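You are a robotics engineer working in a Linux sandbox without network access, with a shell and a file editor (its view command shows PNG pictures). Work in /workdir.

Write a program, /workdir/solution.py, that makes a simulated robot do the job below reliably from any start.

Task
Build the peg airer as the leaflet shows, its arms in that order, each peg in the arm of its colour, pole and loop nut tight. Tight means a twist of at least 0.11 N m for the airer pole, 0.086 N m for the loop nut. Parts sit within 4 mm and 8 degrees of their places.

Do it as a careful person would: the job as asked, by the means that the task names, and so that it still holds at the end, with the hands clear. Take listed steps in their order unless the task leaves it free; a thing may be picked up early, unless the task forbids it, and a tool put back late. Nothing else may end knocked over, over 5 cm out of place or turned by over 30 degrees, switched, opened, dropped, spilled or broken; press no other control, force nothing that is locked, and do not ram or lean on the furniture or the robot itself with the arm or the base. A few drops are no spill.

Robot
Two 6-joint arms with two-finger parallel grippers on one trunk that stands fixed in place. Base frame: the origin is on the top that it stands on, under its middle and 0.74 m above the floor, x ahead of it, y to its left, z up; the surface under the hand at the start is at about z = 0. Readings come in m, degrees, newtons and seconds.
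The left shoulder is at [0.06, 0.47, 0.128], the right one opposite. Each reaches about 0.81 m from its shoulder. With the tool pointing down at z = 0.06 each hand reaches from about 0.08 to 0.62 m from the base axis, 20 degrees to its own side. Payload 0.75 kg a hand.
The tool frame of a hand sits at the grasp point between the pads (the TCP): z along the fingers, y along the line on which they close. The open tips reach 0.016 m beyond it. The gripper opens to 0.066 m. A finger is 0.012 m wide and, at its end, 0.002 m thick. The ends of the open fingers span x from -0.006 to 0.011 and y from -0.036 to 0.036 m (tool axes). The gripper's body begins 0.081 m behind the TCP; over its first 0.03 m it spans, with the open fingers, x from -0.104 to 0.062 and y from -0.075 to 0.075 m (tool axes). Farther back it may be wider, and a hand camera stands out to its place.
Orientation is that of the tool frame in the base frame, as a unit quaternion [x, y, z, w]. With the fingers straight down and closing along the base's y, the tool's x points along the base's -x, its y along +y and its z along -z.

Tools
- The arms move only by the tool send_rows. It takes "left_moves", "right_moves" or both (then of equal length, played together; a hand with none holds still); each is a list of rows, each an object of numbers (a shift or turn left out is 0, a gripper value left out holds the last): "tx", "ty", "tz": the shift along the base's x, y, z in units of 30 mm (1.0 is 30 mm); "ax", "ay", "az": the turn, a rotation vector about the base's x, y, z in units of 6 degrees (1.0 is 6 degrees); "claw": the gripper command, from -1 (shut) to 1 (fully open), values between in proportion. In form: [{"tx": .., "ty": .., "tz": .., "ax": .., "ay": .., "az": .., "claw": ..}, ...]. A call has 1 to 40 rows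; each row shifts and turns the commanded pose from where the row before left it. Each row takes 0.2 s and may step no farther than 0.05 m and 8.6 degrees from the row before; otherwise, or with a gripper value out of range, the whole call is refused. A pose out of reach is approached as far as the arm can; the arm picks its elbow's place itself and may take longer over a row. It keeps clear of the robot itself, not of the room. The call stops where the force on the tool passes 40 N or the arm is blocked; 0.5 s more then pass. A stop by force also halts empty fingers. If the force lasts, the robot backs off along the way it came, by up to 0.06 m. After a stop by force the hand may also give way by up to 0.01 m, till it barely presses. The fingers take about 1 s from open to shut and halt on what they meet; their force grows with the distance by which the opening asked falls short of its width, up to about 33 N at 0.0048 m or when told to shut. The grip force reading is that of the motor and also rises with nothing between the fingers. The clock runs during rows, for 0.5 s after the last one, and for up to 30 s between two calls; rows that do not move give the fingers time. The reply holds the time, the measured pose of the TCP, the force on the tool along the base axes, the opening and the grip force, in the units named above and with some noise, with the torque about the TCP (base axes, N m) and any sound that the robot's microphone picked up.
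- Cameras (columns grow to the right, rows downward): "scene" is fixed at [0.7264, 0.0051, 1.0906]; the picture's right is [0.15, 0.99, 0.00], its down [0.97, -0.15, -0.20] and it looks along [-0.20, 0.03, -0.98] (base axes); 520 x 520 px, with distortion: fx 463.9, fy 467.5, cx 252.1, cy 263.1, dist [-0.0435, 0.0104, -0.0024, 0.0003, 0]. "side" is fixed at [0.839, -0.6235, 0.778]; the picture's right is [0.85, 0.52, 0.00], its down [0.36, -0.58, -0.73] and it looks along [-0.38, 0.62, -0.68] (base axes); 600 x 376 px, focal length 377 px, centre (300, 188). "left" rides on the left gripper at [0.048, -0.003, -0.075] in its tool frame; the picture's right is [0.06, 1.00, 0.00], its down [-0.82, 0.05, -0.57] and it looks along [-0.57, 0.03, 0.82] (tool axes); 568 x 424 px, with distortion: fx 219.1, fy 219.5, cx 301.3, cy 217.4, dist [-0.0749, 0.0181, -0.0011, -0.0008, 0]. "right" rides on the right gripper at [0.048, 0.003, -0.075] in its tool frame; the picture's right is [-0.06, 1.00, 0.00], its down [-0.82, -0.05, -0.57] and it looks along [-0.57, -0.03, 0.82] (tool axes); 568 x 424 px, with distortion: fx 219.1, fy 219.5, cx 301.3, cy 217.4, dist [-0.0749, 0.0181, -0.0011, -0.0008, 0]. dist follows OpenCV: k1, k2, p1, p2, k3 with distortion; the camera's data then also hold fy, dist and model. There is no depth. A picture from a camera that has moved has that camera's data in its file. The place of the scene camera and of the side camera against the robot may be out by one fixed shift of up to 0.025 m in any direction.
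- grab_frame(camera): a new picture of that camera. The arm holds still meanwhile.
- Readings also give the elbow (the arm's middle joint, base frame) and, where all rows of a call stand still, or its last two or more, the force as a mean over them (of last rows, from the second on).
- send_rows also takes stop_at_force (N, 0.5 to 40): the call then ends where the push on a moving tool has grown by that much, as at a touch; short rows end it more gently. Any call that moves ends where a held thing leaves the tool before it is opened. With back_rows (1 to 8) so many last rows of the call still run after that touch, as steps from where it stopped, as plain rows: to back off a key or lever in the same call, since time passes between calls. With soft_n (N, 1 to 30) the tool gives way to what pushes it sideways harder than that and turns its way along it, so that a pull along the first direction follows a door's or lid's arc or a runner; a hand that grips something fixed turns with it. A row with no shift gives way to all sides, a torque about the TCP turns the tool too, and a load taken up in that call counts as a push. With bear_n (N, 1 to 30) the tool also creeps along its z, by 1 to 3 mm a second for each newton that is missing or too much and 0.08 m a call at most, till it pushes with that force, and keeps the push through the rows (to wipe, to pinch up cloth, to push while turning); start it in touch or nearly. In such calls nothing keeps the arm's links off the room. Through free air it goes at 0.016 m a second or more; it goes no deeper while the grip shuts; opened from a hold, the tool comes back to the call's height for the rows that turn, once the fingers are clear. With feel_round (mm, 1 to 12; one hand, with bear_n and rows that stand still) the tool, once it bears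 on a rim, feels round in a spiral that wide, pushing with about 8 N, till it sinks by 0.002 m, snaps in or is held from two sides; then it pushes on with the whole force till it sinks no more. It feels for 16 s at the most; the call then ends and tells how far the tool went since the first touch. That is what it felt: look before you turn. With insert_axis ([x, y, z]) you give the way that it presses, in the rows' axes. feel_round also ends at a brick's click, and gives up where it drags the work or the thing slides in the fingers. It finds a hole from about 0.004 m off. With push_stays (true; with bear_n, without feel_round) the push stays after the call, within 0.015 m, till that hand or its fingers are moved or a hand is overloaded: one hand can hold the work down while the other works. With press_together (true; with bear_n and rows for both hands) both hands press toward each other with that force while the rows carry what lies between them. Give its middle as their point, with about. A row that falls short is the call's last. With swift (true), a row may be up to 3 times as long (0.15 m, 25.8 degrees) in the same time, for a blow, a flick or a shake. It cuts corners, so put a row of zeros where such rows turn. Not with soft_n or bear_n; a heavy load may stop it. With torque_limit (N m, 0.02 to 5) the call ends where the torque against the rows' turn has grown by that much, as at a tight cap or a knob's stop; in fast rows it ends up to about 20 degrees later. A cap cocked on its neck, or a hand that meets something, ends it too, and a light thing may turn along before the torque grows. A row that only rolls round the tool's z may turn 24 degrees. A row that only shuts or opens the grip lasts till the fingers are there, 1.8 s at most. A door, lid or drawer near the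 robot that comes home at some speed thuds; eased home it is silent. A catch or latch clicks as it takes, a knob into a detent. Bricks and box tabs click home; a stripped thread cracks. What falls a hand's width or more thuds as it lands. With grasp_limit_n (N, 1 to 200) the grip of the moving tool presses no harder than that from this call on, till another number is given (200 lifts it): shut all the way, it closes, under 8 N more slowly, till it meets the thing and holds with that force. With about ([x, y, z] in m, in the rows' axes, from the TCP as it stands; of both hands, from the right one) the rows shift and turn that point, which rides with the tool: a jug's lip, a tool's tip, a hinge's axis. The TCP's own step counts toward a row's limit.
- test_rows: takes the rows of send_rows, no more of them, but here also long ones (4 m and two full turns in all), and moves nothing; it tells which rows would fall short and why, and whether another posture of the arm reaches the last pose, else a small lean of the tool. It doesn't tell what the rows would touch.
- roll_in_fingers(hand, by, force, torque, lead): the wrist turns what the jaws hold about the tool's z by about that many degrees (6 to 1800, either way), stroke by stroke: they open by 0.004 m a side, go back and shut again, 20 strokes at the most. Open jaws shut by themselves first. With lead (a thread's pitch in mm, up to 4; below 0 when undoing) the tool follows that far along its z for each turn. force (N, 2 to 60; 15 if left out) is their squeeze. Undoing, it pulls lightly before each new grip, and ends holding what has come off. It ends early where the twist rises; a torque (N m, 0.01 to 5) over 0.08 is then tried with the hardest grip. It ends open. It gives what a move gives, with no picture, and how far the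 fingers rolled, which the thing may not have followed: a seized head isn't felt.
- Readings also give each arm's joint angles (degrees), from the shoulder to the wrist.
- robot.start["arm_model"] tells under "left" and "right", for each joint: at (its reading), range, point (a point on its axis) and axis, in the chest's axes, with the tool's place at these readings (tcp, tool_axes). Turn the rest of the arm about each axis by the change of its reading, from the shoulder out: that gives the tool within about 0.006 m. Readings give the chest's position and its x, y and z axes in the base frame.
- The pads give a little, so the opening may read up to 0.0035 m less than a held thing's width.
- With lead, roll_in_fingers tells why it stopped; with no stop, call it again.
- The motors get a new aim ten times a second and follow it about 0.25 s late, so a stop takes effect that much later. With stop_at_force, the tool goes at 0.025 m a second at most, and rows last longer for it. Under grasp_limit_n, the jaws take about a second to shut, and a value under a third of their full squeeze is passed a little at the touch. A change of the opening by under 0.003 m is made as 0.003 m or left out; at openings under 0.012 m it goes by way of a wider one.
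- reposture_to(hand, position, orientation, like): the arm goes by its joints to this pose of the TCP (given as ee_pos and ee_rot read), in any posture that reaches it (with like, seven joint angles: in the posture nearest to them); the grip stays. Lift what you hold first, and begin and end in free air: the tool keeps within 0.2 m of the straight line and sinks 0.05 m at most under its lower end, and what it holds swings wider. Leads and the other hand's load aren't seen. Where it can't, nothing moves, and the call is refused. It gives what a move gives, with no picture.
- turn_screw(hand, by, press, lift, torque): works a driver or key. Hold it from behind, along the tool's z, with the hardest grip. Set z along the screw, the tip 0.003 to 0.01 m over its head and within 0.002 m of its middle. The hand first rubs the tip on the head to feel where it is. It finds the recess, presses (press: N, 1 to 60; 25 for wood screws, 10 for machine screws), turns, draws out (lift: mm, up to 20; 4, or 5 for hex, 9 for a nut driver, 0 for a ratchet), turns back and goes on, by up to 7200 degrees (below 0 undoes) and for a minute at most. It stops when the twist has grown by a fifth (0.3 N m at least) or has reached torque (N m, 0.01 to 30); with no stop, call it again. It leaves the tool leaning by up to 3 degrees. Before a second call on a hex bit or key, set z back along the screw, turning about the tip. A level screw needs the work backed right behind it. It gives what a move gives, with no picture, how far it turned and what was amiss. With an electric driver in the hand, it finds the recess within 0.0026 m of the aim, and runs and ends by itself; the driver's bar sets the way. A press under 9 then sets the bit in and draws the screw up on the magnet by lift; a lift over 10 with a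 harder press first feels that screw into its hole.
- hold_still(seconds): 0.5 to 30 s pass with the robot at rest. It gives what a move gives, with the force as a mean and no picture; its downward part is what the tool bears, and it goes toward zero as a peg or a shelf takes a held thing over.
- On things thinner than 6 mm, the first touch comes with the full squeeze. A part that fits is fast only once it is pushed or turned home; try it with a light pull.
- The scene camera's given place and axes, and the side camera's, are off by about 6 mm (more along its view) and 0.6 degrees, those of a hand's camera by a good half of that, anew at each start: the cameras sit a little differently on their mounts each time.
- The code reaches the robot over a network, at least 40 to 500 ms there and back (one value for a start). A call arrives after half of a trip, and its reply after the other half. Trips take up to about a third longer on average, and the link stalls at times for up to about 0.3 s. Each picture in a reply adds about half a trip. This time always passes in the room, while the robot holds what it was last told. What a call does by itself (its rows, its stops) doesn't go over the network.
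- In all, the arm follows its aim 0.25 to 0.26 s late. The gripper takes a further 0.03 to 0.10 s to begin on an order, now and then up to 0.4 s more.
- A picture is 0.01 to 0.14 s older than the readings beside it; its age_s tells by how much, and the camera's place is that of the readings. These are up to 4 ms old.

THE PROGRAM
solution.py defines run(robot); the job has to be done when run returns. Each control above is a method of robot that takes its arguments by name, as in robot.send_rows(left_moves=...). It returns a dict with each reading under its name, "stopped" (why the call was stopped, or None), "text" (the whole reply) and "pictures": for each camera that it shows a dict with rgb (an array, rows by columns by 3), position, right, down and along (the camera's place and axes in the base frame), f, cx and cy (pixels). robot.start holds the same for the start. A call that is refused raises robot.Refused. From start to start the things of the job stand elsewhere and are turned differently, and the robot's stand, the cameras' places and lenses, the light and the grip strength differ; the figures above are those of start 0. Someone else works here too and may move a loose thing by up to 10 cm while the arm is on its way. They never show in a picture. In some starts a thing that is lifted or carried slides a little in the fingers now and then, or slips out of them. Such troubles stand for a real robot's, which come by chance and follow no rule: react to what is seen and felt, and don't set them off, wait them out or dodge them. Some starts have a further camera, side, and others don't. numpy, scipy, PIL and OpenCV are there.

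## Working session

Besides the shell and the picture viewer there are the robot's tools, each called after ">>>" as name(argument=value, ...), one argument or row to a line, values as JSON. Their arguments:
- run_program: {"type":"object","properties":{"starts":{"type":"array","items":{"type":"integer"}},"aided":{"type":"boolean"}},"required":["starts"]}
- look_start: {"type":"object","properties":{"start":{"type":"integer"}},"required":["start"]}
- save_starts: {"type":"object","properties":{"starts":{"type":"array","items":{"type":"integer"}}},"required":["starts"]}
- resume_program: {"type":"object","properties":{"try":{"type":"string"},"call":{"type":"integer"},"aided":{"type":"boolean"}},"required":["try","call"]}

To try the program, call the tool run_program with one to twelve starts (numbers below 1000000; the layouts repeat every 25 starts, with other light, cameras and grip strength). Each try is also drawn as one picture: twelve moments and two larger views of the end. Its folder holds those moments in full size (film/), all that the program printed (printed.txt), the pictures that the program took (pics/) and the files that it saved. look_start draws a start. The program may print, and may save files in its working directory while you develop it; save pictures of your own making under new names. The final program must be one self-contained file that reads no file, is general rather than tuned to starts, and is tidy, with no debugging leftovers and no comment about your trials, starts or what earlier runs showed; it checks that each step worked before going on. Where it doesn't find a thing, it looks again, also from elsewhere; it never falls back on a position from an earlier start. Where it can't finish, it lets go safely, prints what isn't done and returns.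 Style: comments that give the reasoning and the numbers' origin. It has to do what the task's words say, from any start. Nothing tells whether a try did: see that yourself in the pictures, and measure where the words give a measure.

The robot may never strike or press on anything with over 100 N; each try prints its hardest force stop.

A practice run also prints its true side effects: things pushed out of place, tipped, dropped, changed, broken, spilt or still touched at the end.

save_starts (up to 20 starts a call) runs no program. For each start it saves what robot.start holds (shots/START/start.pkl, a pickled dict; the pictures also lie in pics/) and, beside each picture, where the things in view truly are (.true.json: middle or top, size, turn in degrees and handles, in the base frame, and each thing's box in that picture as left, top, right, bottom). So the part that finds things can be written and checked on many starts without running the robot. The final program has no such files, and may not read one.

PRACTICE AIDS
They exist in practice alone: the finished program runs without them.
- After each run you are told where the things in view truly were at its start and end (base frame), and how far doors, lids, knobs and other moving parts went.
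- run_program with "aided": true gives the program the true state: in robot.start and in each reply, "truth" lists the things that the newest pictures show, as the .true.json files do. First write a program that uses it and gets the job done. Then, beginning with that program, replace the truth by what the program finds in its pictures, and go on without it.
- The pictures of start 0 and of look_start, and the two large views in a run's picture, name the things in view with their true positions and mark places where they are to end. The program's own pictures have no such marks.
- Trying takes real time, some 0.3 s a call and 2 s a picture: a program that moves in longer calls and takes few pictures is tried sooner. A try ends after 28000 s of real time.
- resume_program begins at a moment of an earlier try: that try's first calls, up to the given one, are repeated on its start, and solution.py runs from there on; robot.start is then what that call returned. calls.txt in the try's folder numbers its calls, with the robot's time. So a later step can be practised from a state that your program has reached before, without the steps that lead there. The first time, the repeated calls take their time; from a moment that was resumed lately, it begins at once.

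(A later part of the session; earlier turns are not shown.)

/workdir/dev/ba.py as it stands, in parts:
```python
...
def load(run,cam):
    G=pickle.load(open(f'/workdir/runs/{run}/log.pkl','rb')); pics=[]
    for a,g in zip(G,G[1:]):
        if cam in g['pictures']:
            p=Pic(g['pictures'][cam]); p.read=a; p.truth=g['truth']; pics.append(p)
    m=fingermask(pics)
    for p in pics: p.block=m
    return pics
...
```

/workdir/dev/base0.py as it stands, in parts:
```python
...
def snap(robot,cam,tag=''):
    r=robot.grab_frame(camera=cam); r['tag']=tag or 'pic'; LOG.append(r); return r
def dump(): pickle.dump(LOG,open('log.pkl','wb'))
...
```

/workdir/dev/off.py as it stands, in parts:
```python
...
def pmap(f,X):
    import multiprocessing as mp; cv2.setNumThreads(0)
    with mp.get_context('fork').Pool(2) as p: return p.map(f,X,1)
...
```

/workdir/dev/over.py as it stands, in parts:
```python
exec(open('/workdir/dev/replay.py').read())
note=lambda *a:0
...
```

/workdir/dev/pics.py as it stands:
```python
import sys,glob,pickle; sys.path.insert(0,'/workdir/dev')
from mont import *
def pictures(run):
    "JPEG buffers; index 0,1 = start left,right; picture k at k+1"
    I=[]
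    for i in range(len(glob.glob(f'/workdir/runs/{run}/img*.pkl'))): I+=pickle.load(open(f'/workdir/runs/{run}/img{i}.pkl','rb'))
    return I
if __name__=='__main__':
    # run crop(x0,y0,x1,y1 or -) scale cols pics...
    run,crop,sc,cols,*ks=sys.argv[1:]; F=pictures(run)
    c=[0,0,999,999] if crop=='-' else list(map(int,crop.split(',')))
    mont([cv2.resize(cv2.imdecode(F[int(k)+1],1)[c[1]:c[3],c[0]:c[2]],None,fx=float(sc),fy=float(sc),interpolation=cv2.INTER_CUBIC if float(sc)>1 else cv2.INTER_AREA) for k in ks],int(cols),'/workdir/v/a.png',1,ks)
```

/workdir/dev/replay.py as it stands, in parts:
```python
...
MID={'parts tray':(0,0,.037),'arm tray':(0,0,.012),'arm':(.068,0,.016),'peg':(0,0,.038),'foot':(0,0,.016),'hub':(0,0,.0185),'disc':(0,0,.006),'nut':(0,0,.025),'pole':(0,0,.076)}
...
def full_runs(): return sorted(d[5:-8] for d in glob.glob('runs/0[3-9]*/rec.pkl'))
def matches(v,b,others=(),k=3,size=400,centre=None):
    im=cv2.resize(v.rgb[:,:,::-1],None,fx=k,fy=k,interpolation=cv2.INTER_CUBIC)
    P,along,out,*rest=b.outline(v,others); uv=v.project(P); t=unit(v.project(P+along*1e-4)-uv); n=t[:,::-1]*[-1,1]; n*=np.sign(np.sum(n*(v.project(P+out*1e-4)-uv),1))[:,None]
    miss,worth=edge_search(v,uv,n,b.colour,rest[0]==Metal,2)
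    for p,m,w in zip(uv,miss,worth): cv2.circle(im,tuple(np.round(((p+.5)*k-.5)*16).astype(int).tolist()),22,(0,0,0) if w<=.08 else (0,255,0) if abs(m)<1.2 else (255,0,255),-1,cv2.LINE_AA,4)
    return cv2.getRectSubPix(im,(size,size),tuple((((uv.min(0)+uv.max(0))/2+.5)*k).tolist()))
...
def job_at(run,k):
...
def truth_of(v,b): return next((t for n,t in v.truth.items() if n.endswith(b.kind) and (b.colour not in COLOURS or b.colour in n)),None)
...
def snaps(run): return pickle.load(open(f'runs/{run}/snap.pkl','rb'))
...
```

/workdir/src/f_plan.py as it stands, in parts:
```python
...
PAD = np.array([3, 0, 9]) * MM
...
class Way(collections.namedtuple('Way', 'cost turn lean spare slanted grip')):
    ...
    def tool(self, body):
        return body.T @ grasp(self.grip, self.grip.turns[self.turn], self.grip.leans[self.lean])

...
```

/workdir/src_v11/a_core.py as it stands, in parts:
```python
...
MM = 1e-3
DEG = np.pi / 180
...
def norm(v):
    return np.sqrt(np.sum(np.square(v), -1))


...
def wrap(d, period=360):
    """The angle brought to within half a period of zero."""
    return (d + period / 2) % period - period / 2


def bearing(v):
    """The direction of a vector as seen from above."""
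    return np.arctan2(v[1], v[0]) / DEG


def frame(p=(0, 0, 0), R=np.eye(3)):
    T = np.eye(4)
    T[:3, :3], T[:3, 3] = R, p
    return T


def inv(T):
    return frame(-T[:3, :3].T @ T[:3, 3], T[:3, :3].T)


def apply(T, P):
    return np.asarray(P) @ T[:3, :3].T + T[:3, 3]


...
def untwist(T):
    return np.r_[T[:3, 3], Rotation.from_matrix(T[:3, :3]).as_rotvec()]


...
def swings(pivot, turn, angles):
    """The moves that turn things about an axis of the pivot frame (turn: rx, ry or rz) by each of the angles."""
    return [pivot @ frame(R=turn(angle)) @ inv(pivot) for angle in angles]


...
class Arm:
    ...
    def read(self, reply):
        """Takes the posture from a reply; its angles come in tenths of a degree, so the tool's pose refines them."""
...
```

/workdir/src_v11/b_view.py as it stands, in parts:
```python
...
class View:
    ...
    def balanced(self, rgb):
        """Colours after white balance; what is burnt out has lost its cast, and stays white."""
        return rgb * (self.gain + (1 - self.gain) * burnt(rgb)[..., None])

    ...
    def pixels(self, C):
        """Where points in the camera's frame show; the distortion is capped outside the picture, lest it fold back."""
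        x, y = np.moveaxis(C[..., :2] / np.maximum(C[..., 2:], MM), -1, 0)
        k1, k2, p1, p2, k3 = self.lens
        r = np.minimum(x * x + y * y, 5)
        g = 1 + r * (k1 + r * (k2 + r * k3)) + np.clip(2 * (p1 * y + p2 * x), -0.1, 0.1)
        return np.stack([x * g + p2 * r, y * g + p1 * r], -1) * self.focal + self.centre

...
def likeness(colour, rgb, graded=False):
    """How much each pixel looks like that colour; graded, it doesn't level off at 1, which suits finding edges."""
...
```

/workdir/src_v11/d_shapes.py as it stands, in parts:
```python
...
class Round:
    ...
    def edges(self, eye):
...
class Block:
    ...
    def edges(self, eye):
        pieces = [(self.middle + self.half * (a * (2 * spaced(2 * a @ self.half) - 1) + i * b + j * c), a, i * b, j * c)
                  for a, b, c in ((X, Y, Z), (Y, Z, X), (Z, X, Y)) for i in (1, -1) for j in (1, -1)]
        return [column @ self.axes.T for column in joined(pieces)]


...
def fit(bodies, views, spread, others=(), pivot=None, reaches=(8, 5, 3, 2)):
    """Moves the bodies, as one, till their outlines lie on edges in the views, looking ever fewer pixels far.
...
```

View /workdir/v/a.png

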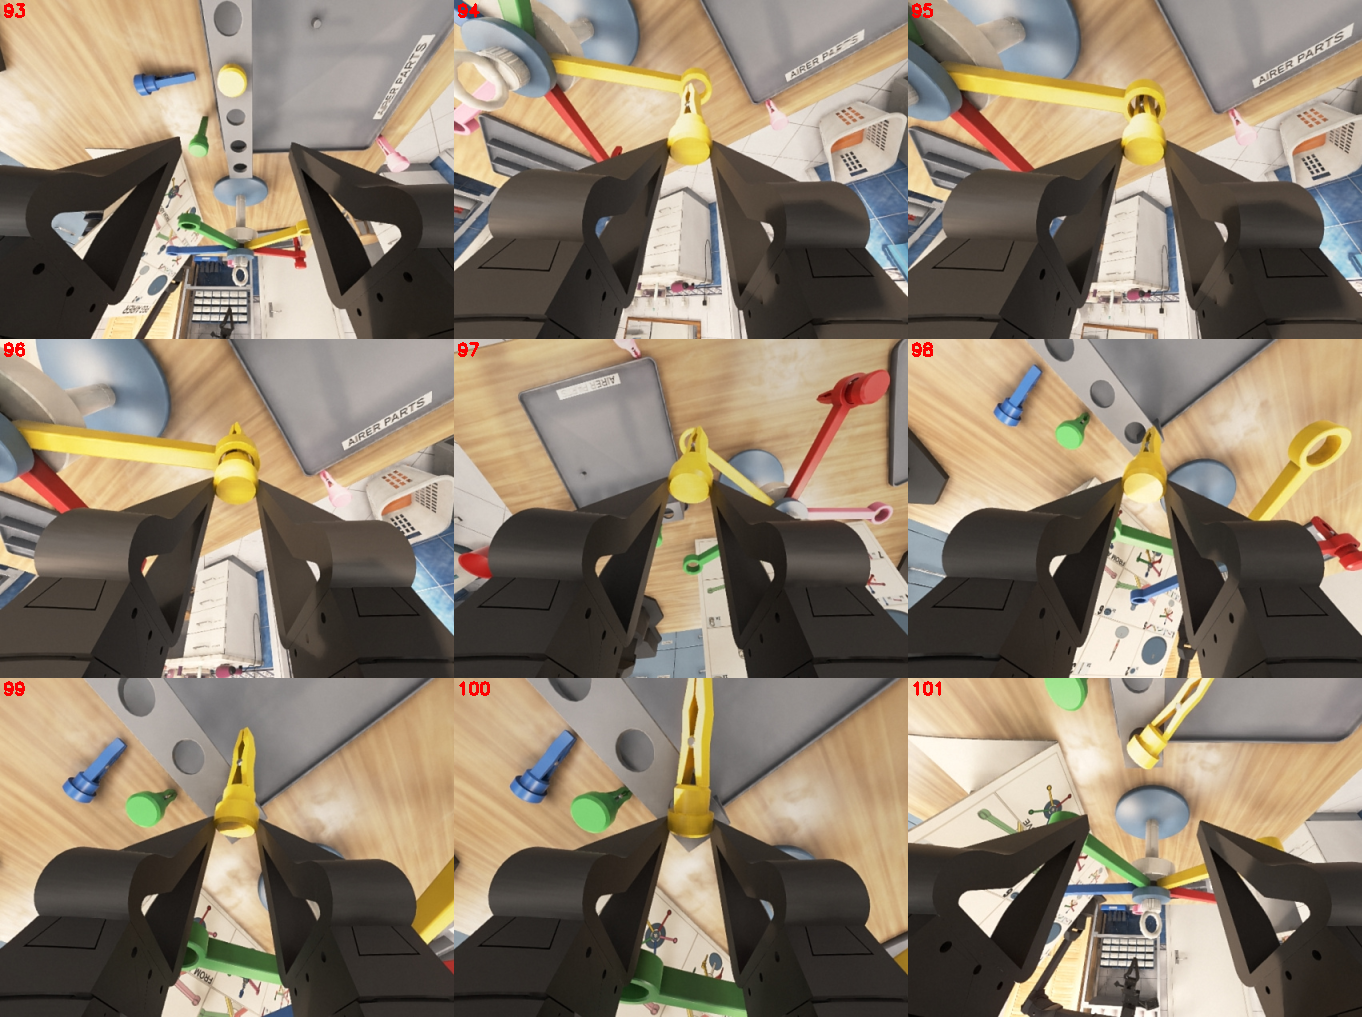

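```bash
cd /workdir && cat > /tmp/t38.py <<'E'
import glob,re,pickle,numpy as np,collections
R=collections.defaultdict(list)
for d in sorted(glob.glob('runs/04[0-9]_*')+glob.glob('runs/05*')):
    try: S=pickle.load(open(d+'/snap.pkl','rb'))
    except Exception: continue
    for l in open(d+'/log.txt'):
        m=re.match(r'\d+ c\d+ p(\d+) refit (\w+) (\w+) ([\d.]+) (\[.*?\])? ?(\d+) \[(.*?)\] \| err \[(.*?)\] tilt (\d+)/(\d+)',l)
        if not m: continue
        s=S[int(m[1])-1]
        if s['by'][0]!='see_load' or s['load']!=m[2]+' '+m[3]: continue
        x=np.array(m[7].split(),float); e=np.array(m[8].split(','),float)
        R[m[3]].append((d[5:],int(m[1]),m[2],float(m[4]),m[5],x,e,int(m[9]),int(m[10]),s['by'][1]))
for k,L in R.items():
    sw=np.array([abs(r[5][4]) for r in L]); dt=np.array([abs(r[7]-r[8]) for r in L])
    print(k,len(L),'swing pct',np.percentile(sw,[50,90,97,99]).round(1),'tilt err',np.percentile(dt,[50,90,97,99]))
for r in R['peg']:
    if (abs(r[5][4])>5 or abs(r[7]-r[8])>4) and r[9]=='insert': print(*r[:9])
pickle.dump(R,open('/tmp/loads.pkl','wb'))
E
python3 /tmp/t38.py | cut -c1-170
```

```text
pole 143 swing pct [0.3 1.6 2.2 3.5] tilt err [0. 1. 2. 3.]
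hub 143 swing pct [0.4 2.1 3.9 5.2] tilt err [0. 1. 1. 1.]
arm 719 swing pct [0.6 1.8 3.7 6.3] tilt err [0.   1.   3.   7.82]
disc 127 swing pct [0.5 1.6 2.5 2.8] tilt err [  1.     1.     2.22 177.  ]
nut 136 swing pct [0.4 1.  1.9 4.3] tilt err [0.   1.   2.   2.65]
peg 748 swing pct [ 0.6  1.6  4.4 11.8] tilt err [ 0.    2.    4.59 12.59]
040_start157 130 green 0.79 [17, 8, 11, 8, 23, 18] [  0.8   0.3  -0.1   0.1 -10.4  -0. ] [ 2.6 -4.7  0.6] 11 0
040_start157 131 green 0.5 [0, -1, -2, -1, -3, 4] [-0.2  0.2  0.4 -0.1  6.4 -0. ] [-1.2  2.1  0.4] 8 7
041_start130 113 blue 0.72 [14, 6, -9, -3, 21, 7] [  0.3  -0.    0.3  -0.1 -14.8  -0. ] [ 8.3 -1.9  0.7] 15 1
041_start130 114 blue 0.59 [7, 0, -4, -3, 4, 5] [-0.16 -0.03 -0.1   0.01 -0.08  0.  ] [ 4.1 -0.7 -1.4] 2 7
041_start147 105 green 0.83 [18, 9, 6, -3, 26, 8] [-0.3  0.4 -0.6 -0.1 -9.7 -0. ] [ 4.9 -4.2 -0.9] 10 1
041_start147 106 green 0.72 [9, 15, 17, 9, 2, 13] [-5.2  0.1  7.4  0.  -2.7 -0. ] [  6.5  -6.  -10.8] 0 8
041_start147 115 pink 0.81 None [ 5.1  0.1  3.3 -0.4 -5.1  0.4] [-0.5 -0.7  1.1] 1 1
042_start218 94 green 0.69 [17, 10, -2, -2, 20, 5] [ -1.1   0.1  -0.5   0.5 -11.4  -0.2] [ 4.9 -5.3  0.8] 13 2
042_start220 97 green 0.81 [20, 14, 11, 0, 24, 6] [  0.3   0.2   0.5  -0.3 -14.1   0. ] [ 4.8 -6.9 -0.3] 14 0
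048_start523 122 pink 0.47 [9, 10, 3] [-0.   0.3 -0.2 -0.1 -9.5  0.2] [ 3.8 -2.7  0.4] 9 2
048_start551 121 blue 0.69 [10, 20, -3] [ 0.7  0.2  0.3 -0.3 -9.9 -0. ] [5.1 1.4 0.5] 9 1
048_start551 122 blue 0.54 [8, 2, 10] [-0.7  0.2 -0.3 -0.1  8.2 -0. ] [-2.8  0.1  0.4] 9 5
050_start600 95 yellow 0.67 [29, 16, 8] [ 1.1 -0.1  1.3  0.7 -7.3 -0.1] [ 3.5 -3.1 -0.6] 7 1
050_start600 96 yellow 0.77 [23, 23, 22] [  1.7   0.1   1.3   0.2 -15.7   0. ] [10.9 -9.5 -1.7] 14 9
050_start600 97 yellow 0.63 [19, 7, 20] [-1.2  0.6 -0.7  0.5 16.   0. ] [-1.   3.1 -0.6] 18 23
050_start600 98 yellow 0.56 [6, 13, -10] [  1.9   0.2  -0.1  -0.  -16.2   0. ] [-9.8 -6.3  1.4] 16 9
050_start600 99 yellow 0.6 [18, 4, 10] [ 2.1 -0.3  1.6  0.1  1.6 -0.1] [-14.7 -13.5 -11.1] 2 46
050_start600 100 yellow 0.51 [14, 0, 9] [ 2.5 -0.1  1.2 -0.   1.5 -0. ] [-22.1 -20.8 -30.5] 2 83
050_start600 127 yellow 0.44 [17, 15, -8] [-4.7  0.  -3.8  0.2 -1.9 -0.1] [ 37.6  -9.  -29.1] 2 82
050_start600 128 yellow 0.6 [16, 20, 9] [  0.5   0.4   0.4   0.  -12.8  -0. ] [ 43.2 -10.2 -28.9] 13 83
050_start600 129 yellow 0.49 [18, 5, 13] [ 0.2 -0.3 -0.5  1.3  4.2 -0.3] [ 31.4  -9.3 -39.3] 6 98
050_start600 142 blue 0.53 [4, -2, 10] [ 0.6 -0.2  0.3  0.  12.1 -0.1] [1.7 7.5 0.6] 12 4
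050_start600 143 blue 0.39 [6, -1, -1] [-0.11  0.02 -0.1   0.    0.07  0.01] [ 1.5  6.4 -2.1] 4 19
050_start600 146 blue 0.8 [22, 24, 8] [  1.4  -0.1   0.4   0.  -10.6  -0. ] [ 5.1 -3.8  0.5] 10 1
050_start600 147 blue 0.65 [12, 11, 17] [-1.1  0.2 -0.4 -0.1  7.6 -0. ] [-0.3  0.3  0.7] 9 7
050_start602 109 green 0.74 [18, 4, 9] [-1.   0.3 -0.8  0.   4.2 -0. ] [-2.2  1.  -0.1] 5 0
050_start603 118 pink 0.72 [14, 23, 0] [ -0.4  -0.   -1.1   1.1 -13.7  -0.9] [-0.7 -0.4  0.2] 18 21
050_start607 94 green 0.76 [17, 20, 12] [ 1.   0.4  0.1 -0.3 -9.9 -0. ] [ 3.4 -4.3 -0.6] 11 1
050_start607 95 green 0.68 [10, 17, 13] [  4.8  -0.4   1.8   0.1 -11.2  -0.1] [ 1.7 -2.2 -2. ] 9 5
```

```bash
cd /workdir && sed -n 1,149p src/d_shapes.py | grep -v "^$" | sed -n 55,135p; sed -n 1,118p src/b_view.py | grep -v "^$" | sed -n 1,110p
```

```text
class Pocket(Block):
    """A box-shaped hole, of which only the mouth shows."""
    def edges(self, eye):
        P, along, a, b = super().edges(eye)
        mouth = (a + b)[:, 2] > 0
        inward = Z - (a + b)[mouth]
        return P[mouth] - Z * MM, along[mouth], Z + 0.01 * inward, 0.01 * inward - Z
class Loop:
    """An upright ring of round wire; sizes in mm."""
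    def __init__(self, radius, wire, height):
        self.radius, self.wire, self.height = radius * MM, wire * MM, height * MM
    def distance(self, P):
        return np.hypot(np.hypot(P[..., 0], P[..., 2] - self.height) - self.radius, P[..., 1]) - self.wire
    def edges(self, eye):
        U = circle(720)[:, [0, 2, 1]]
        core, along = U * self.radius + Z * self.height, np.cross(Y, U)
        sight, pieces = unit(eye - core), []
        for n in unit(np.cross(along, sight)), unit(np.cross(sight, along)):
            # Seen edge on, the outline rounds each end within a few degrees of the ring; so it is sampled by length.
            P = core + self.wire * n
            _, k = np.unique(np.cumsum(norm(np.cross(P - np.roll(P, 1, 0), sight))) // (2 * MM), return_index=True)
            pieces.append([column[k] for column in (P, np.cross(n, sight), n + 0.1 * sight, n - 0.1 * sight)])
        return joined(pieces)
def rim(x, y):
    """The four low walls of a tray with these half sizes."""
    return [Block((-a, b - 4, 0), (a, b, 7), rz(turn))
            for a, b, turn in ((x, y, 0), (y, x, 90), (x, y, 180), (y, x, 270))]
# Each kind of thing, measured in close pictures: the solids whose outline is looked for, and those that only take up
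# room. A part's origin is under its axis, a bar's under its tongue. Two kinds are room to be kept free: the canopy is
# what the finished airer sweeps as it turns, and a berth is what the fingers need round a standing peg.
SHAPES = {
    'foot': ([Round(68, 0, 10.7)], [Round(68, 10.7, 21, top=16), Round(4, 21, 32)]),
    'pole': ([Round(11, 0, 90.5), Metal(6, 90, 139), Metal(3.8, 139, 151.5)], []),
    'hub': ([Round(36, 0, 24)] + [Pocket((15.35, -5, -1), (29.3, 5, 25), rz(72 * k)) for k in range(5)],
            [Round(11.3, 24, 37)]),
    'arm': ([Block((-6.5, -5.75, 18), (115, 5.75, 32)), Block((-6.5, -4.5, 0), (6.5, 4.5, 18)),
             Round(14.6, 18, 32, bore=10.2, x=127.5)], []),
    'disc': ([Round(26.3, 0, 12)], []),
    'nut': ([Round(13, 0, 14), Loop(14.6, 3.6, 31)], []),
    'peg': ([Round(13, 64.3, 74), Round(13, 74, 76, top=11), Round(9, 50.5, 64.3), Clip(6.5, 14, 50.5, top=7),
             Clip(4.5, 0, 14, top=6.5)], []),
    'parts tray': ([Block((-135, -120, 0), (135, 120, 4)), Block((-120, -110, 68), (-85, 110, 74))] + rim(135, 120),
                   [Block((-120, y, 0), (-85, y + 6, 70)) for y in (-110, 104)]),
    'arm tray': ([Block((-135, -120, 0), (135, 120, 4))] + rim(135, 120),
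                 [Block((-122, y, 0), (100, y + 8, 24)) for y in (-44, 36)]),
    'canopy': ([Round(165, 134, 160), Round(157, 83, 134, bore=143), Round(68, 0, 20), Round(20, 20, 210)], []),
    'berth': ([Round(25, 0, 88)], []),
    'leaflet': ([Block((-210, 0, -8), (210, 303, 0))], []),
}
class Body:
    """A thing on the table, at the pose T."""
    def __init__(self, kind, colour, T=None):
        self.kind, self.colour, self.T = kind, colour, T
        self.strayed = False    # it has to be looked for before T is trusted
        self.glimpses = []      # a view from a grasp that was called off, which adds depth to the next one
        self.drawn, unseen = SHAPES[kind]
        self.solids = [solid for solid in self.drawn + unseen if not isinstance(solid, Pocket)]
        self.points = np.concatenate([solid.edges(X + Z)[0][::2] for solid in self.solids])
# ---------------------------------------------------------------- pictures
# Corners of one finger in mm, as its hand's camera shows it: tool x, distance from the pad's face, tool z.
BLADE = np.array([(8, 0.5, 16.5), (8, 3, 16.5), (-1, 0.5, 16), (-1, 3, 16), (20, 7, -37), (20, 22, -37),
                  (-28, 7, -54), (-28, 22, -54), (-25, 8, -70), (20, 8, -70)]) * MM
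KNUCKLE = np.array([(x, y, z) for x, z in ((12, -33), (20, -37), (23, -44), (22, -70), (0, -70)) for y in (8, 33)]) * MM
def fingers(corners, width):
    """Points of one finger, placed on both at that opening."""
    return [(corners + Y * width / 2) * [1, side, 1] for side in (1, -1)]
def burnt(rgb):
    """How far each pixel is burnt out by too much light, from 0 to 1."""
    return np.clip((np.float32(np.minimum(rgb[..., 0], rgb[..., 2])) - 235) / 20, 0, 1)
class View:
    """A hand camera's picture, with its lens, its true pose T and the mask, clear, of what the fingers don't hide."""
    def __init__(self, arm, picture):
        self.arm, self.rgb, self.width = arm, np.ascontiguousarray(picture['rgb']), arm.width
        self.focal = np.array([picture['f'], picture.get('fy', picture['f'])])
        self.centre = np.array([picture['cx'], picture['cy']])
        self.lens = np.array(picture.get('dist', np.zeros(5)), float)
        u, _, v = np.linalg.svd(np.c_[picture['right'], picture['down'], picture['along']])
        given = frame(picture['position'], u @ v)
        before = arm.nominal(arm.q)
        if arm.mount is None:
            arm.mount = inv(before) @ given
        # The arm creeps on after a move; the camera's place in the picture's data tells how far.
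        crept = untwist(inv(before) @ given @ inv(arm.mount))
        self.q = arm.q + arm.joint_step(before[:3, :3] @ crept[:3], before[:3, :3] @ crept[3:])
        self.place()
        # White balance by the fingers, which are in every picture and of a slightly warm dark grey.
        dark = self.rgb[(self.clear == 0) & (self.rgb.max(2) < 110) & (self.rgb.max(2) > 20)].mean(0)
        self.gain = np.float32((dark.mean() * np.array([1.04, 1, 0.98]) / dark) ** 0.85)
        self.smooth = cv2.GaussianBlur(self.rgb, (0, 0), 0.6)
    def balanced(self, rgb):
        """Colours after white balance; what is burnt out has lost its cast, and stays white."""
        return rgb * (self.gain + (1 - self.gain) * burnt(rgb)[..., None])
    def colours(self, uv):
        return self.balanced(sample(self.smooth, uv))
    def shows(self, uv):
        return sample(self.clear, uv) > 0
    def place(self):
        """Works out the pose and the mask from the arm's present calibration."""
        self.T = self.arm.camera(self.q)
        hidden = np.zeros(self.rgb.shape[:2], np.uint8)
        for corners in fingers(BLADE, self.width) + fingers(KNUCKLE, self.width):
            C = apply(inv(self.T) @ self.arm.tool(self.q), corners)
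            C = C[cv2.convexHull(np.float32(C[:, :2] / C[:, 2:]), returnPoints=False).ravel()]
            outline = np.linspace(C, np.roll(C, -1, 0), 8, axis=1).reshape(-1, 3)
            cv2.fillPoly(hidden, [np.int32(self.pixels(outline))], 1)
        hidden[0] = hidden[-8:] = hidden[:, 0] = hidden[:, -1] = 1
        self.clear = 1 - cv2.dilate(hidden, np.ones((7, 7)))
    def pixels(self, C):
        """Where points in the camera's frame show; the distortion is capped outside the picture, lest it fold back."""
        x, y = np.moveaxis(C[..., :2] / np.maximum(C[..., 2:], MM), -1, 0)
        k1, k2, p1, p2, k3 = self.lens
        r = np.minimum(x * x + y * y, 5)
        g = 1 + r * (k1 + r * (k2 + r * k3)) + np.clip(2 * (p1 * y + p2 * x), -0.1, 0.1)
        return np.stack([x * g + p2 * r, y * g + p1 * r], -1) * self.focal + self.centre
    def project(self, P):
        return self.pixels(apply(inv(self.T), P))
    def rays(self, uv):
        K = np.array([[self.focal[0], 0, self.centre[0]], [0, self.focal[1], self.centre[1]], [0, 0, 1]])
        flat = cv2.undistortPointsIter(np.reshape(uv, (-1, 1, 2)).astype(float), K, self.lens, None, None, (1, 20, 0))
        return unit(np.c_[flat[:, 0], np.ones(len(flat))])
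def sample(image, uv):
    """The image's values at any array of pixel positions; zero outside it."""
    shape = uv.shape[:-1] + image.shape[2:]
    if not uv.size:
        return np.zeros(shape)
    grid = np.float32(np.clip(uv, -9, 9999)).reshape(len(uv), -1, 2)
    return cv2.remap(image, grid, None, cv2.INTER_LINEAR).reshape(shape)
COLOURS = ('red', 'yellow', 'green', 'blue', 'pink')
# The plastics as they look after white balance: hue (the direction of red - green, green - blue), how strictly it is
# held to, and the saturations between which a pixel comes to count. Red is strict, to keep it from wood and from pink.
HUES = {'red': (0, 4, 0.04, 0.16), 'yellow': (87, 1.2, 0.045, 0.12), 'green': (140, 1.5, 0.02, 0.09),
        'blue': (237, 1.5, 0.085, 0.15), 'pink': (-38, 0.7, 0.002, 0.03), 'slate': (228, 1.2, 0.018, 0.055)}
def likeness(colour, rgb, graded=False):
    """How much each pixel looks like that colour; graded, it doesn't level off at 1, which suits finding edges."""
    r, g, b = np.moveaxis(rgb + 6, -1, 0)
    u, v = (r - g) / (r + g + b), (g - b) / (r + g + b)
    if colour == 'white':
        return np.maximum(1 + 1.5 * np.log(np.minimum(r, b) / 255) - 4 * np.hypot(u, v) + 0.3 * burnt(rgb), -1)
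    if colour == 'grey':
        like = 1.4 - np.hypot(u + 0.012, v + 0.02) / 0.06
        return like if graded else np.clip(like, 0, 1)
    hue, strict, none, full = HUES[colour]
    c, s = float(np.cos(hue * DEG)), float(np.sin(hue * DEG))
    tint = c * u + s * v - strict * abs(c * v - s * u)
    bright = (r + g + b) / 500
    if graded:
        like = np.maximum(tint, 0) / full * bright
    else:
        like = np.clip((tint - none) / (full - none), 0, 1)
    # Pink is so pale that noise in shadows and the fringes of red would pass for it, and a lit face burns out to white.
    if colour == 'pink':
        return np.maximum(like * np.minimum(bright, 1) ** 2 * (1 - likeness('red', rgb)), graded * burnt(rgb + 6))
    return like * (1 - likeness('blue', rgb)) if colour == 'slate' and not graded else like
```

```bash
cd /workdir && cat > /tmp/t39.py <<'E'
exec(open('/workdir/dev/replay.py').read())
note=note_fit=lambda *a:0
def sil(v,b):
    m=np.zeros(v.clear.shape,np.uint8)
    for s in b.drawn:
        C=apply(inv(v.T)@b.T,s.edges(X+Z)[0]); C=C[C[:,2]>.02]
        if len(C)>2: cv2.fillConvexPoly(m,cv2.convexHull(np.int32(np.round(v.pixels(C)))),1)
    return m
def one(run):
    S=snaps(run); out=[]; n=0
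    for k,s in enumerate(S,1):
        if s['by'][0]!='see_load' or not s['load'].endswith('peg'): n=0; continue
        n+=1
        J,v=job_at(run,k); a=v.arm; b=a.load; tool=a.tool(v.q); pads=tool@frame(PAD); T0=tool@a.gripped; t=truth_of(v,b)
        if not t: continue
        c=apply(inv(pads)@inv(J.G),t['centre']); c0=apply(inv(pads)@T0,MID['peg']); true=wrap(bearing(c[[2,0]])-bearing(c0[[2,0]]))
        L=(likeness(b.colour,v.balanced(v.smooth))-.5)*v.clear; o=cv2.dilate(sil(v,J.mates[b]),np.ones((5,5))); L=np.where(o,np.minimum(L,0),L)
        R=[]
        for sw in range(-72,73,12):
            b.T=swings(pads,ry,[sw])[0]@T0
            sup,cnt=fit([b],[v],(2,.7,2,1,4,1),J.scene.things,pads,(14,8,5,3,2)); x=untwist(inv(pads)@b.T@inv(T0)@pads)
            R.append((sw,x[4]/DEG,sup,cnt,np.sum(L*sil(v,b)),x[0]/MM,x[2]/MM,np.arccos(min(b.T[2,2],1))/DEG))
        out.append(dict(run=run,k=k,n=n,colour=b.colour,true=true,tilt=t['tilt'],lean=bearing(c0[[2,0]]),R=np.array(R),by=s['by'][1],ring=norm(b.T[:2,3]-J.mates[b].T[:2,3])<.2))
    return out
O=sum(pmap(one,[r for r in full_runs() if r[:3] in ('048','050')]),[]); pickle.dump(O,open('/tmp/sw.pkl','wb')); print(len(O))
E
time python3 /tmp/t39.py
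```

```text
427
real	5m5.947s
user	9m48.931s
sys	0m2.018s
```

```bash
cd /workdir && cat > /tmp/t40.py <<'E'
import pickle,numpy as np
np.set_printoptions(precision=2,suppress=True,linewidth=200)
O=pickle.load(open('/tmp/sw.pkl','rb'))
for n in (1,2,3):
    L=[o for o in O if o['n']==n and abs(o['true'])<6 and not(o['run']=='050_start600' and o['k']>95)]
    print('view',n,len(L),'first sup',np.percentile([o['R'][6,2] for o in L],[0,3,10,50]),'swing',np.percentile([abs(o['R'][6,1]) for o in L],[50,90,97,100]))
    for name,f in dict(count=lambda R:(R[:,2]-.2)*R[:,3],c4=lambda R:(R[:,2]-.4)*R[:,3],sup=lambda R:R[:,2],region=lambda R:R[:,4],both=lambda R:R[:,2]*np.maximum(R[:,4],0)).items():
        e=np.array([o['R'][f(o['R']).argmax(),1] for o in L]); print('  ',name,'wrong',(abs(e)>5).sum(),e[abs(e)>5].round()[:14])
    for j in (2,4,5,7,8,10): print('   start',-72+12*j,'sup',np.percentile([o['R'][j,2] for o in L],[10,50,90]),'left',np.percentile([abs(o['R'][j,1]) for o in L],[10,50,90]))
for o in O:
    if abs(o['true'])>7:
        R=o['R']; print(o['run'],o['k'],o['n'],'true',round(o['true']),'lean',round(o['lean']),'first',R[6,1:5],'count',R[((R[:,2]-.2)*R[:,3]).argmax(),1:5],'reg',R[R[:,4].argmax(),1:5])
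E
python3 /tmp/t40.py
```

```text
view 1 138 first sup [0.28 0.59 0.61 0.75] swing [0.58 1.48 1.79 3.46]
   count wrong 13 [  7.  -5.   8. -37.  -6. -25.   6.  -9.   8. -12.  13. -18.  -7.]
   c4 wrong 9 [  7.   8.  12.  -6. -25.   6.   8. -12.  -7.]
   sup wrong 11 [  7.  14.   8.  12. -12. -26. -11.  36. -11.   8.  -7.]
   region wrong 49 [ 11. -10.  -9. -24.  -9.  47. -10.  -8.  11.  -8. -12.  -8. -70.  -7.]
   both wrong 21 [-10. -63.  14. -72.  -8. -70. -12. -10. -36. -35. -26. -11. -25.  -7.]
   start -48 sup [0.17 0.42 0.65] left [42.49 47.32 48.72]
   start -24 sup [0.35 0.5  0.68] left [18.29 21.01 24.68]
   start -12 sup [0.47 0.59 0.71] left [ 5.73  8.72 11.45]
   start 12 sup [0.42 0.55 0.69] left [ 4.65  9.95 13.26]
   start 24 sup [0.25 0.41 0.55] left [18.67 22.21 25.53]
   start 48 sup [0.1  0.24 0.46] left [45.67 47.78 49.32]
view 2 130 first sup [0.21 0.47 0.59 0.69] swing [0.46 1.21 2.28 7.22]
   count wrong 19 [  6.   5. -22. -20. -23. -21. -21. -10. -10.  -7. -44.   8. -21. -11.]
   c4 wrong 22 [  6. -22. -20. -23. -21. -21. -23.  24. -10.  -7. -44.   8. -21. -36.]
   sup wrong 36 [-24. -36. -11. -22. -36. -11. -23. -48. -36. -21. -23.  24. -10. -24.]
   region wrong 92 [-12. -12.  36. -22. -35. -48. -36. -24. -36. -11. -24. -22. -20.  -9.]
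   both wrong 64 [-24. -24. -12. -36. -72. -11. -24. -22. -36. -71. -11. -34. -48. -72.]
   start -48 sup [0.17 0.43 0.71] left [44.68 47.47 48.42]
   start -24 sup [0.27 0.52 0.75] left [20.4  23.15 24.76]
   start -12 sup [0.42 0.56 0.69] left [ 6.93 11.14 13.17]
   start 12 sup [0.38 0.46 0.63] left [ 5.19  9.72 11.73]
   start 24 sup [0.18 0.29 0.43] left [21.56 22.93 25.46]
   start 48 sup [0.06 0.21 0.42] left [46.32 47.87 49.47]
view 3 130 first sup [0.36 0.56 0.63 0.75] swing [0.47 1.24 1.79 3.59]
   count wrong 16 [-36. -46. -49. -32. -43. -48.  -9. -35. -48. -43. -36. -49. -46. -35.]
   c4 wrong 16 [-36. -46. -49. -32. -48.  -9. -35. -48. -43. -36. -49. -46. -35. -35.]
   sup wrong 27 [-36. -36. -36. -48. -49. -50. -36. -46. -49. -35. -32.  12. -24. -36.]
   region wrong 60 [-36. -49. -12.  -9. -24. -48. -35. -49.  -7. -59. -50. -49. -59.  -9.]
   both wrong 54 [-36. -36. -12.  -9. -72. -35. -49. -72. -50. -72. -59. -72. -35. -46.]
   start -48 sup [0.14 0.41 0.83] left [45.24 47.58 48.72]
   start -24 sup [0.27 0.48 0.77] left [21.1  23.48 26.72]
   start -12 sup [0.42 0.57 0.72] left [ 6.3   9.13 11.63]
   start 12 sup [0.32 0.46 0.62] left [ 6.09  9.39 11.85]
   start 24 sup [0.17 0.26 0.44] left [22.06 23.34 25.63]
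   start 48 sup [0.07 0.19 0.43] left [46.57 47.85 49.28]
048_start418 92 2 true 8 lean 23 first [  1.65   0.38  74.   952.94] count [  61.54    0.48   64.   -853.42] reg [  1.65   0.38  74.   952.94]
048_start511 90 1 true 7 lean 49 first [  -1.01    0.7    61.   2355.21] count [  -1.01    0.7    61.   2355.21] reg [  -1.01    0.7    61.   2355.21]
048_start523 123 3 true 8 lean 56 first [ 2.43  0.48 54.    3.42] count [ 2.43  0.48 54.    3.42] reg [ 2.43  0.48 54.    3.42]
048_start9 30 1 true 21 lean 151 first [  -1.33    0.72   83.   3416.09] count [  -1.33    0.72   83.   3416.09] reg [  -1.33    0.72   83.   3416.09]
050_start600 96 3 true 8 lean 11 first [  2.47   0.66  56.   316.75] count [-15.71   0.76  55.   263.82] reg [  9.42   0.66  61.   347.53]
050_start600 97 4 true 17 lean -3 first [ -0.83   0.58  53.   952.81] count [ 16.     0.63  62.   960.02] reg [  21.87    0.56   68.   1014.56]
050_start600 99 6 true 38 lean -1 first [   1.55    0.51   45.   1006.11] count [  40.09    0.57   76.   1921.32] reg [  42.14    0.54   76.   1938.52]
050_start600 100 7 true 72 lean -1 first [   1.4     0.53   45.   1167.5 ] count [  75.64    0.53   58.   1566.96] reg [  75.64    0.53   58.   1566.96]
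050_start600 127 1 true 86 lean 25 first [  -2.37    0.44   70.   1210.09] count [ -11.35    0.48   79.   1249.2 ] reg [ -11.35    0.48   79.   1249.2 ]
050_start600 128 2 true 93 lean 18 first [ -0.93   0.53  47.   894.24] count [-13.11   0.56  63.   946.14] reg [-48.48   0.56  39.   993.41]
050_start600 129 3 true 106 lean 6 first [  4.36   0.52  61.   276.5 ] count [ 13.34   0.58  60.   320.31] reg [ 21.24   0.53  60.   335.05]
050_start600 143 3 true -12 lean 92 first [    0.07     0.39    31.   -4098.51] count [  -72.31     0.41    29.   -1599.51] reg [   59.22     0.19    43.   -1187.51]
050_start602 95 1 true 92 lean 10 first [   0.36    0.88   84.   3747.57] count [   0.36    0.88   84.   3747.57] reg [   0.36    0.88   84.   3747.57]
050_start603 118 2 true -13 lean 48 first [ -4.91   0.58  55.   -23.1 ] count [-13.63   0.71  55.    89.75] reg [-20.28   0.6   63.   220.5 ]
050_start609 30 1 true 23 lean -2 first [   0.26    0.72   61.   2460.45] count [   0.26    0.72   61.   2460.45] reg [   0.26    0.72   61.   2460.45]
```

```bash
cd /workdir && cat > /tmp/t41.py <<'E'
import pickle,numpy as np
np.set_printoptions(precision=2,suppress=True,linewidth=200)
O=pickle.load(open('/tmp/sw.pkl','rb'))
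def choose(R,j,alts,gate,ms,mc):
    f=R[j]; sc=lambda r:(r[2]-.2)*r[3]
    if f[2]>gate: return f
    C=[R[j+a] for a in alts if 0<=j+a<13 and R[j+a][2]>f[2]+ms and sc(R[j+a])>sc(f)+mc*f[3]]
    return max(C,key=sc) if C else f
for n in (1,2,3):
    L=[o for o in O if o['n']==n and abs(o['true'])<6 and not(o['run']=='050_start600' and 95<o['k']<140)]
    print('view',n,len(L))
    for alts in ((-1,1),(-3,-2,-1,1,2,3,4,5,6)):
      for gate,ms,mc in ((.8,-1,.13),(.8,-1,.2),(.8,.15,.13),(.8,.2,.13),(.55,.1,.13),(.5,.1,.13),(.45,.1,.1),(.45,.2,.2)):
        print('  ',len(alts),gate,ms,mc,'false',sum(abs(choose(o['R'],6,alts,gate,ms,mc)[1])>5 for o in L),'caught',[round(np.mean([abs(choose(o['R'],j,alts,gate,ms,mc)[1])<5 for o in L]),2).item() for j in (3,4,5,7,8,9)])
    print([(o['run'][9:],o['k'],o['colour'],round(o['lean']),o['R'][6,2].round(2).item()) for o in L if o['R'][6,2]<.56])
E
python3 /tmp/t41.py
```

```text
view 1 141
   2 0.8 -1 0.13 false 0 caught [0.0, 0.02, 0.55, 0.79, 0.11, 0.0]
   2 0.8 -1 0.2 false 0 caught [0.0, 0.01, 0.35, 0.6, 0.11, 0.0]
   2 0.8 0.15 0.13 false 0 caught [0.0, 0.02, 0.43, 0.65, 0.11, 0.0]
   2 0.8 0.2 0.13 false 0 caught [0.0, 0.01, 0.33, 0.5, 0.11, 0.0]
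   2 0.55 0.1 0.13 false 0 caught [0.0, 0.02, 0.23, 0.53, 0.11, 0.0]
   2 0.5 0.1 0.13 false 0 caught [0.0, 0.02, 0.14, 0.4, 0.11, 0.0]
   2 0.45 0.1 0.1 false 0 caught [0.0, 0.02, 0.12, 0.27, 0.11, 0.0]
   2 0.45 0.2 0.2 false 0 caught [0.0, 0.01, 0.09, 0.23, 0.11, 0.0]
   9 0.8 -1 0.13 false 0 caught [0.84, 0.77, 0.53, 0.75, 0.89, 0.94]
   9 0.8 -1 0.2 false 0 caught [0.72, 0.62, 0.33, 0.57, 0.85, 0.92]
   9 0.8 0.15 0.13 false 0 caught [0.74, 0.64, 0.42, 0.62, 0.82, 0.89]
   9 0.8 0.2 0.13 false 0 caught [0.65, 0.53, 0.32, 0.48, 0.72, 0.82]
   9 0.55 0.1 0.13 false 0 caught [0.58, 0.51, 0.23, 0.5, 0.81, 0.88]
   9 0.5 0.1 0.13 false 0 caught [0.43, 0.4, 0.13, 0.38, 0.71, 0.81]
   9 0.45 0.1 0.1 false 0 caught [0.38, 0.31, 0.11, 0.25, 0.54, 0.69]
   9 0.45 0.2 0.2 false 0 caught [0.3, 0.26, 0.09, 0.22, 0.53, 0.66]
[('539', 88, 'yellow', 136, 0.28), ('9', 107, 'blue', 72, 0.53), ('600', 141, 'blue', 80, 0.52), ('605', 113, 'pink', 48, 0.52)]
view 2 133
   2 0.8 -1 0.13 false 3 caught [0.0, 0.03, 0.7, 0.79, 0.09, 0.0]
   2 0.8 -1 0.2 false 3 caught [0.0, 0.03, 0.48, 0.53, 0.09, 0.0]
   2 0.8 0.15 0.13 false 3 caught [0.0, 0.02, 0.46, 0.74, 0.09, 0.0]
   2 0.8 0.2 0.13 false 1 caught [0.0, 0.02, 0.32, 0.65, 0.08, 0.0]
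   2 0.55 0.1 0.13 false 3 caught [0.0, 0.02, 0.38, 0.71, 0.09, 0.0]
   2 0.5 0.1 0.13 false 2 caught [0.0, 0.02, 0.32, 0.64, 0.09, 0.0]
   2 0.45 0.1 0.1 false 1 caught [0.0, 0.02, 0.19, 0.47, 0.09, 0.0]
   2 0.45 0.2 0.2 false 1 caught [0.0, 0.02, 0.16, 0.36, 0.08, 0.0]
   9 0.8 -1 0.13 false 4 caught [0.8, 0.74, 0.68, 0.74, 0.89, 0.92]
   9 0.8 -1 0.2 false 3 caught [0.71, 0.65, 0.48, 0.51, 0.84, 0.89]
   9 0.8 0.15 0.13 false 3 caught [0.56, 0.48, 0.46, 0.7, 0.85, 0.87]
   9 0.8 0.2 0.13 false 1 caught [0.48, 0.42, 0.32, 0.6, 0.8, 0.83]
   9 0.55 0.1 0.13 false 3 caught [0.54, 0.46, 0.38, 0.67, 0.87, 0.89]
   9 0.5 0.1 0.13 false 2 caught [0.5, 0.43, 0.32, 0.61, 0.87, 0.88]
   9 0.45 0.1 0.1 false 1 caught [0.46, 0.39, 0.18, 0.45, 0.86, 0.8]
   9 0.45 0.2 0.2 false 1 caught [0.43, 0.37, 0.16, 0.35, 0.79, 0.77]
[('511', 91, 'red', 49, 0.54), ('511', 114, 'pink', 49, 0.45), ('523', 122, 'pink', 65, 0.47), ('551', 121, 'blue', 0, 0.47), ('9', 108, 'blue', 72, 0.47), ('600', 142, 'blue', 80, 0.33), ('601', 123, 'blue', -3, 0.21), ('605', 27, 'blue', 17, 0.53), ('607', 94, 'green', 1, 0.51), ('607', 104, 'pink', 47, 0.55), ('611', 101, 'yellow', 48, 0.56)]
view 3 132
   2 0.8 -1 0.13 false 3 caught [0.0, 0.02, 0.78, 0.92, 0.05, 0.0]
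   2 0.8 -1 0.2 false 2 caught [0.0, 0.02, 0.59, 0.79, 0.05, 0.0]
   2 0.8 0.15 0.13 false 0 caught [0.0, 0.01, 0.54, 0.88, 0.05, 0.0]
   2 0.8 0.2 0.13 false 0 caught [0.0, 0.0, 0.36, 0.79, 0.05, 0.0]
   2 0.55 0.1 0.13 false 0 caught [0.0, 0.01, 0.38, 0.77, 0.05, 0.0]
   2 0.5 0.1 0.13 false 0 caught [0.0, 0.01, 0.27, 0.66, 0.05, 0.0]
   2 0.45 0.1 0.1 false 0 caught [0.0, 0.01, 0.14, 0.46, 0.05, 0.0]
   2 0.45 0.2 0.2 false 0 caught [0.0, 0.0, 0.11, 0.39, 0.05, 0.0]
   9 0.8 -1 0.13 false 4 caught [0.77, 0.8, 0.72, 0.92, 0.95, 0.96]
   9 0.8 -1 0.2 false 2 caught [0.73, 0.73, 0.55, 0.78, 0.95, 0.94]
   9 0.8 0.15 0.13 false 0 caught [0.61, 0.57, 0.52, 0.87, 0.95, 0.95]
   9 0.8 0.2 0.13 false 0 caught [0.55, 0.49, 0.34, 0.78, 0.94, 0.91]
   9 0.55 0.1 0.13 false 0 caught [0.56, 0.52, 0.36, 0.76, 0.95, 0.95]
   9 0.5 0.1 0.13 false 0 caught [0.52, 0.48, 0.25, 0.65, 0.94, 0.92]
   9 0.45 0.1 0.1 false 0 caught [0.39, 0.4, 0.11, 0.45, 0.89, 0.83]
   9 0.45 0.2 0.2 false 0 caught [0.39, 0.38, 0.1, 0.39, 0.89, 0.8]
[('9', 109, 'blue', 72, 0.54), ('601', 124, 'blue', -3, 0.36), ('602', 110, 'green', 0, 0.53), ('605', 110, 'blue', 9, 0.5)]
```

```bash
cd /workdir && cat > /tmp/t42.py <<'E'
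exec(open('/workdir/dev/replay.py').read())
note=note_fit=lambda *a:0
I=[]
for run,ks in (('050_start601',(122,123)),('050_start600',(95,142)),('048_start551',(121,)),('050_start607',(94,)),('048_start539',(88,)),('050_start603',(118,))):
    for k in ks:
        J,v=job_at(run,k); a=v.arm; b=a.load; b.T=a.tool(v.q)@a.gripped
        im=matches(v,b,J.scene.things,k=3,size=340); cv2.putText(im,f'{run[9:]} {k}',(5,20),0,.6,(0,0,255),2); I.append(im)
cv2.imwrite('v/a.png',np.vstack([np.hstack(I[:4]),np.hstack(I[4:])]))
E
python3 /tmp/t42.py; grep -E " p12[234] " runs/050_start601/log.txt | cut -c1-180;  grep -E " p88 " runs/048_start539/log.txt | cut -c1-180; grep -E " p11[6-9] " runs/050_start603/log.txt | cut -c1-180
```

```text
1498 c911 p122 refit blue peg 0.74 [26, 11, 11] 42 [ 0.33 0.13 0.16 -0.07 -0.99 -0.01] | err [0.5, 0.0, -0.7] tilt 1/0
1498 c911 p122 refit blue arm 0.72 [43, 28, 29, 29, 15] 78 [ 0.33 -0.36 0.34 0.01 0.02 0.03] | err [-0.7, -0.3, 0.3] tilt 0/0
1503 c914 p123 refit blue peg 0.24 [1, -1, 0] 33 [ 0.2 0. -0. -0. 2.1 -0. ] | err [-0.0, -0.4, -0.6] tilt 1/1
1503 c914 p123 refit blue peg 0.24 [1, -7, -10, -7, -9, -7, -7, -1, 0, -16, -11, -9] 33 [ 0.2 0. -0. -0. 2.1 -0. ] | err [-0.0, -0.4, -0.6] tilt 1/1
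1503 c914 p123 refit blue arm 0.74 [88, 57, 63, 56, 48] 157 [ 1.1 -0.1 0.3 0. 0. 0.1] | err [-1.4, -0.7, 0.3] tilt 0/0
1507 c915 p123 settle 0 [-0.7 -0.8 2.2]
1514 c923 p123 seat 8 [5.1, -0.5, -4.2, -5.2] [[-0.0, -0.2, -5.3, 0.0]] floor -3.5
1515 c925 p124 refit blue peg 0.24 [1, -9, -9] 28 [ 0.13 0.09 0.14 -0.02 -0.15 -0. ] | err [-0.4, -0.5, 0.0] tilt 1/1
1515 c925 p124 refit blue peg 0.24 [1, 0, -3, -3, -5, -2, 0, -9, -9, -12, -7, -10] 28 [ 0.13 0.09 0.14 -0.02 -0.15 -0. ] | err [-0.4, -0.5, 0.0] tilt 1/1
1515 c925 p124 refit blue arm 0.84  58 [ 0.35 -0.08 0.01 0. 0.01 0.04] | err [-1.8, -0.6, 1.3] tilt 0/1
1515 c925 p124 height [ 0.1 -0.7 9.2] True
1115 c665 p88 refit yellow peg 0.28 [5, -6, -5] 55 [ 3.4 -0.1 2.4 0. 0.1 -0. ] | err [-2.7, 0.3, 0.9] tilt 86/82
1115 c665 p88 refit yellow peg 0.28 [5, -2, -1, -20, -10, -3, -7, -6, -5, -15, -12, -16] 55 [ 3.4 -0.1 2.4 0. 0.1 -0. ] | err [-2.7, 0.3, 0.9] tilt 86/82
1121 c670 p88 seat 4 [-982.6, -983.7] [[-0.0, 0.3, -983.7, 0.0]] floor -982.58
1126 c674 p88 direct yellow peg 5.93 48 (0.008, False) 1 False
1391 c870 p116 refit pink peg 0.86  37 [ 1.5 -0. 0. 0. -0. -0. ] | err [0.7, -0.9, -0.2] tilt 0/0
1397 c874 p116 settle 2 [ 0.1 -0.3 -1.3]
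1398 c875 p116 grip pink peg 24.3
1407 c879 p117 refit pink peg 0.71 [32, 23, 24] 57 [-0. -0. -1. 0.4 1.9 -0.5] | err [-1.6, -0.3, 1.1] tilt 3/1
1407 c879 p117 refit pink arm 0.73 [17, -6, -4, 15, -10] 28 [ 0.2 1. 0.1 -0. -0. -0. ] | err [1.2, -2.6, -0.1] tilt 0/0
1412 c882 p118 refit pink peg 0.72 [14, 23, 0] 50 [ -0.4 -0. -1.1 1.1 -13.7 -0.9] | err [-0.7, -0.4, 0.2] tilt 18/21
1412 c882 p118 refit pink arm 0.52 [25, -16, -5, -17, -16] 72 [ 0.3 1. -0.1 -0. -0. -0.2] | err [-4.5, 13.3, 4.8] tilt 0/8
1426 c893 p118 settle 10 [2. 1.3 1.3]
1434 c903 p118 seat 10 [6.5, 0.2, -3.7, -5.5, -10.5] [[-0.3, -0.0, -11.0, 0.0]] floor -3.5
1435 c905 p119 refit pink peg 0.68 [24, 13, 9] 45 [ 0.1 0.3 -0.2 -0.1 2. 0.1] | err [0.1, -1.6, -0.3] tilt 4/4
1435 c905 p119 refit pink arm 0.57 [16, -13, 2, -1, -6] 37 [ 1.1 -0.8 -1.3 0. -0.1 0.8] | err [1.8, -2.8, -0.6] tilt 0/0
1435 c905 p119 height [0.1 0.9 4.6] True
```

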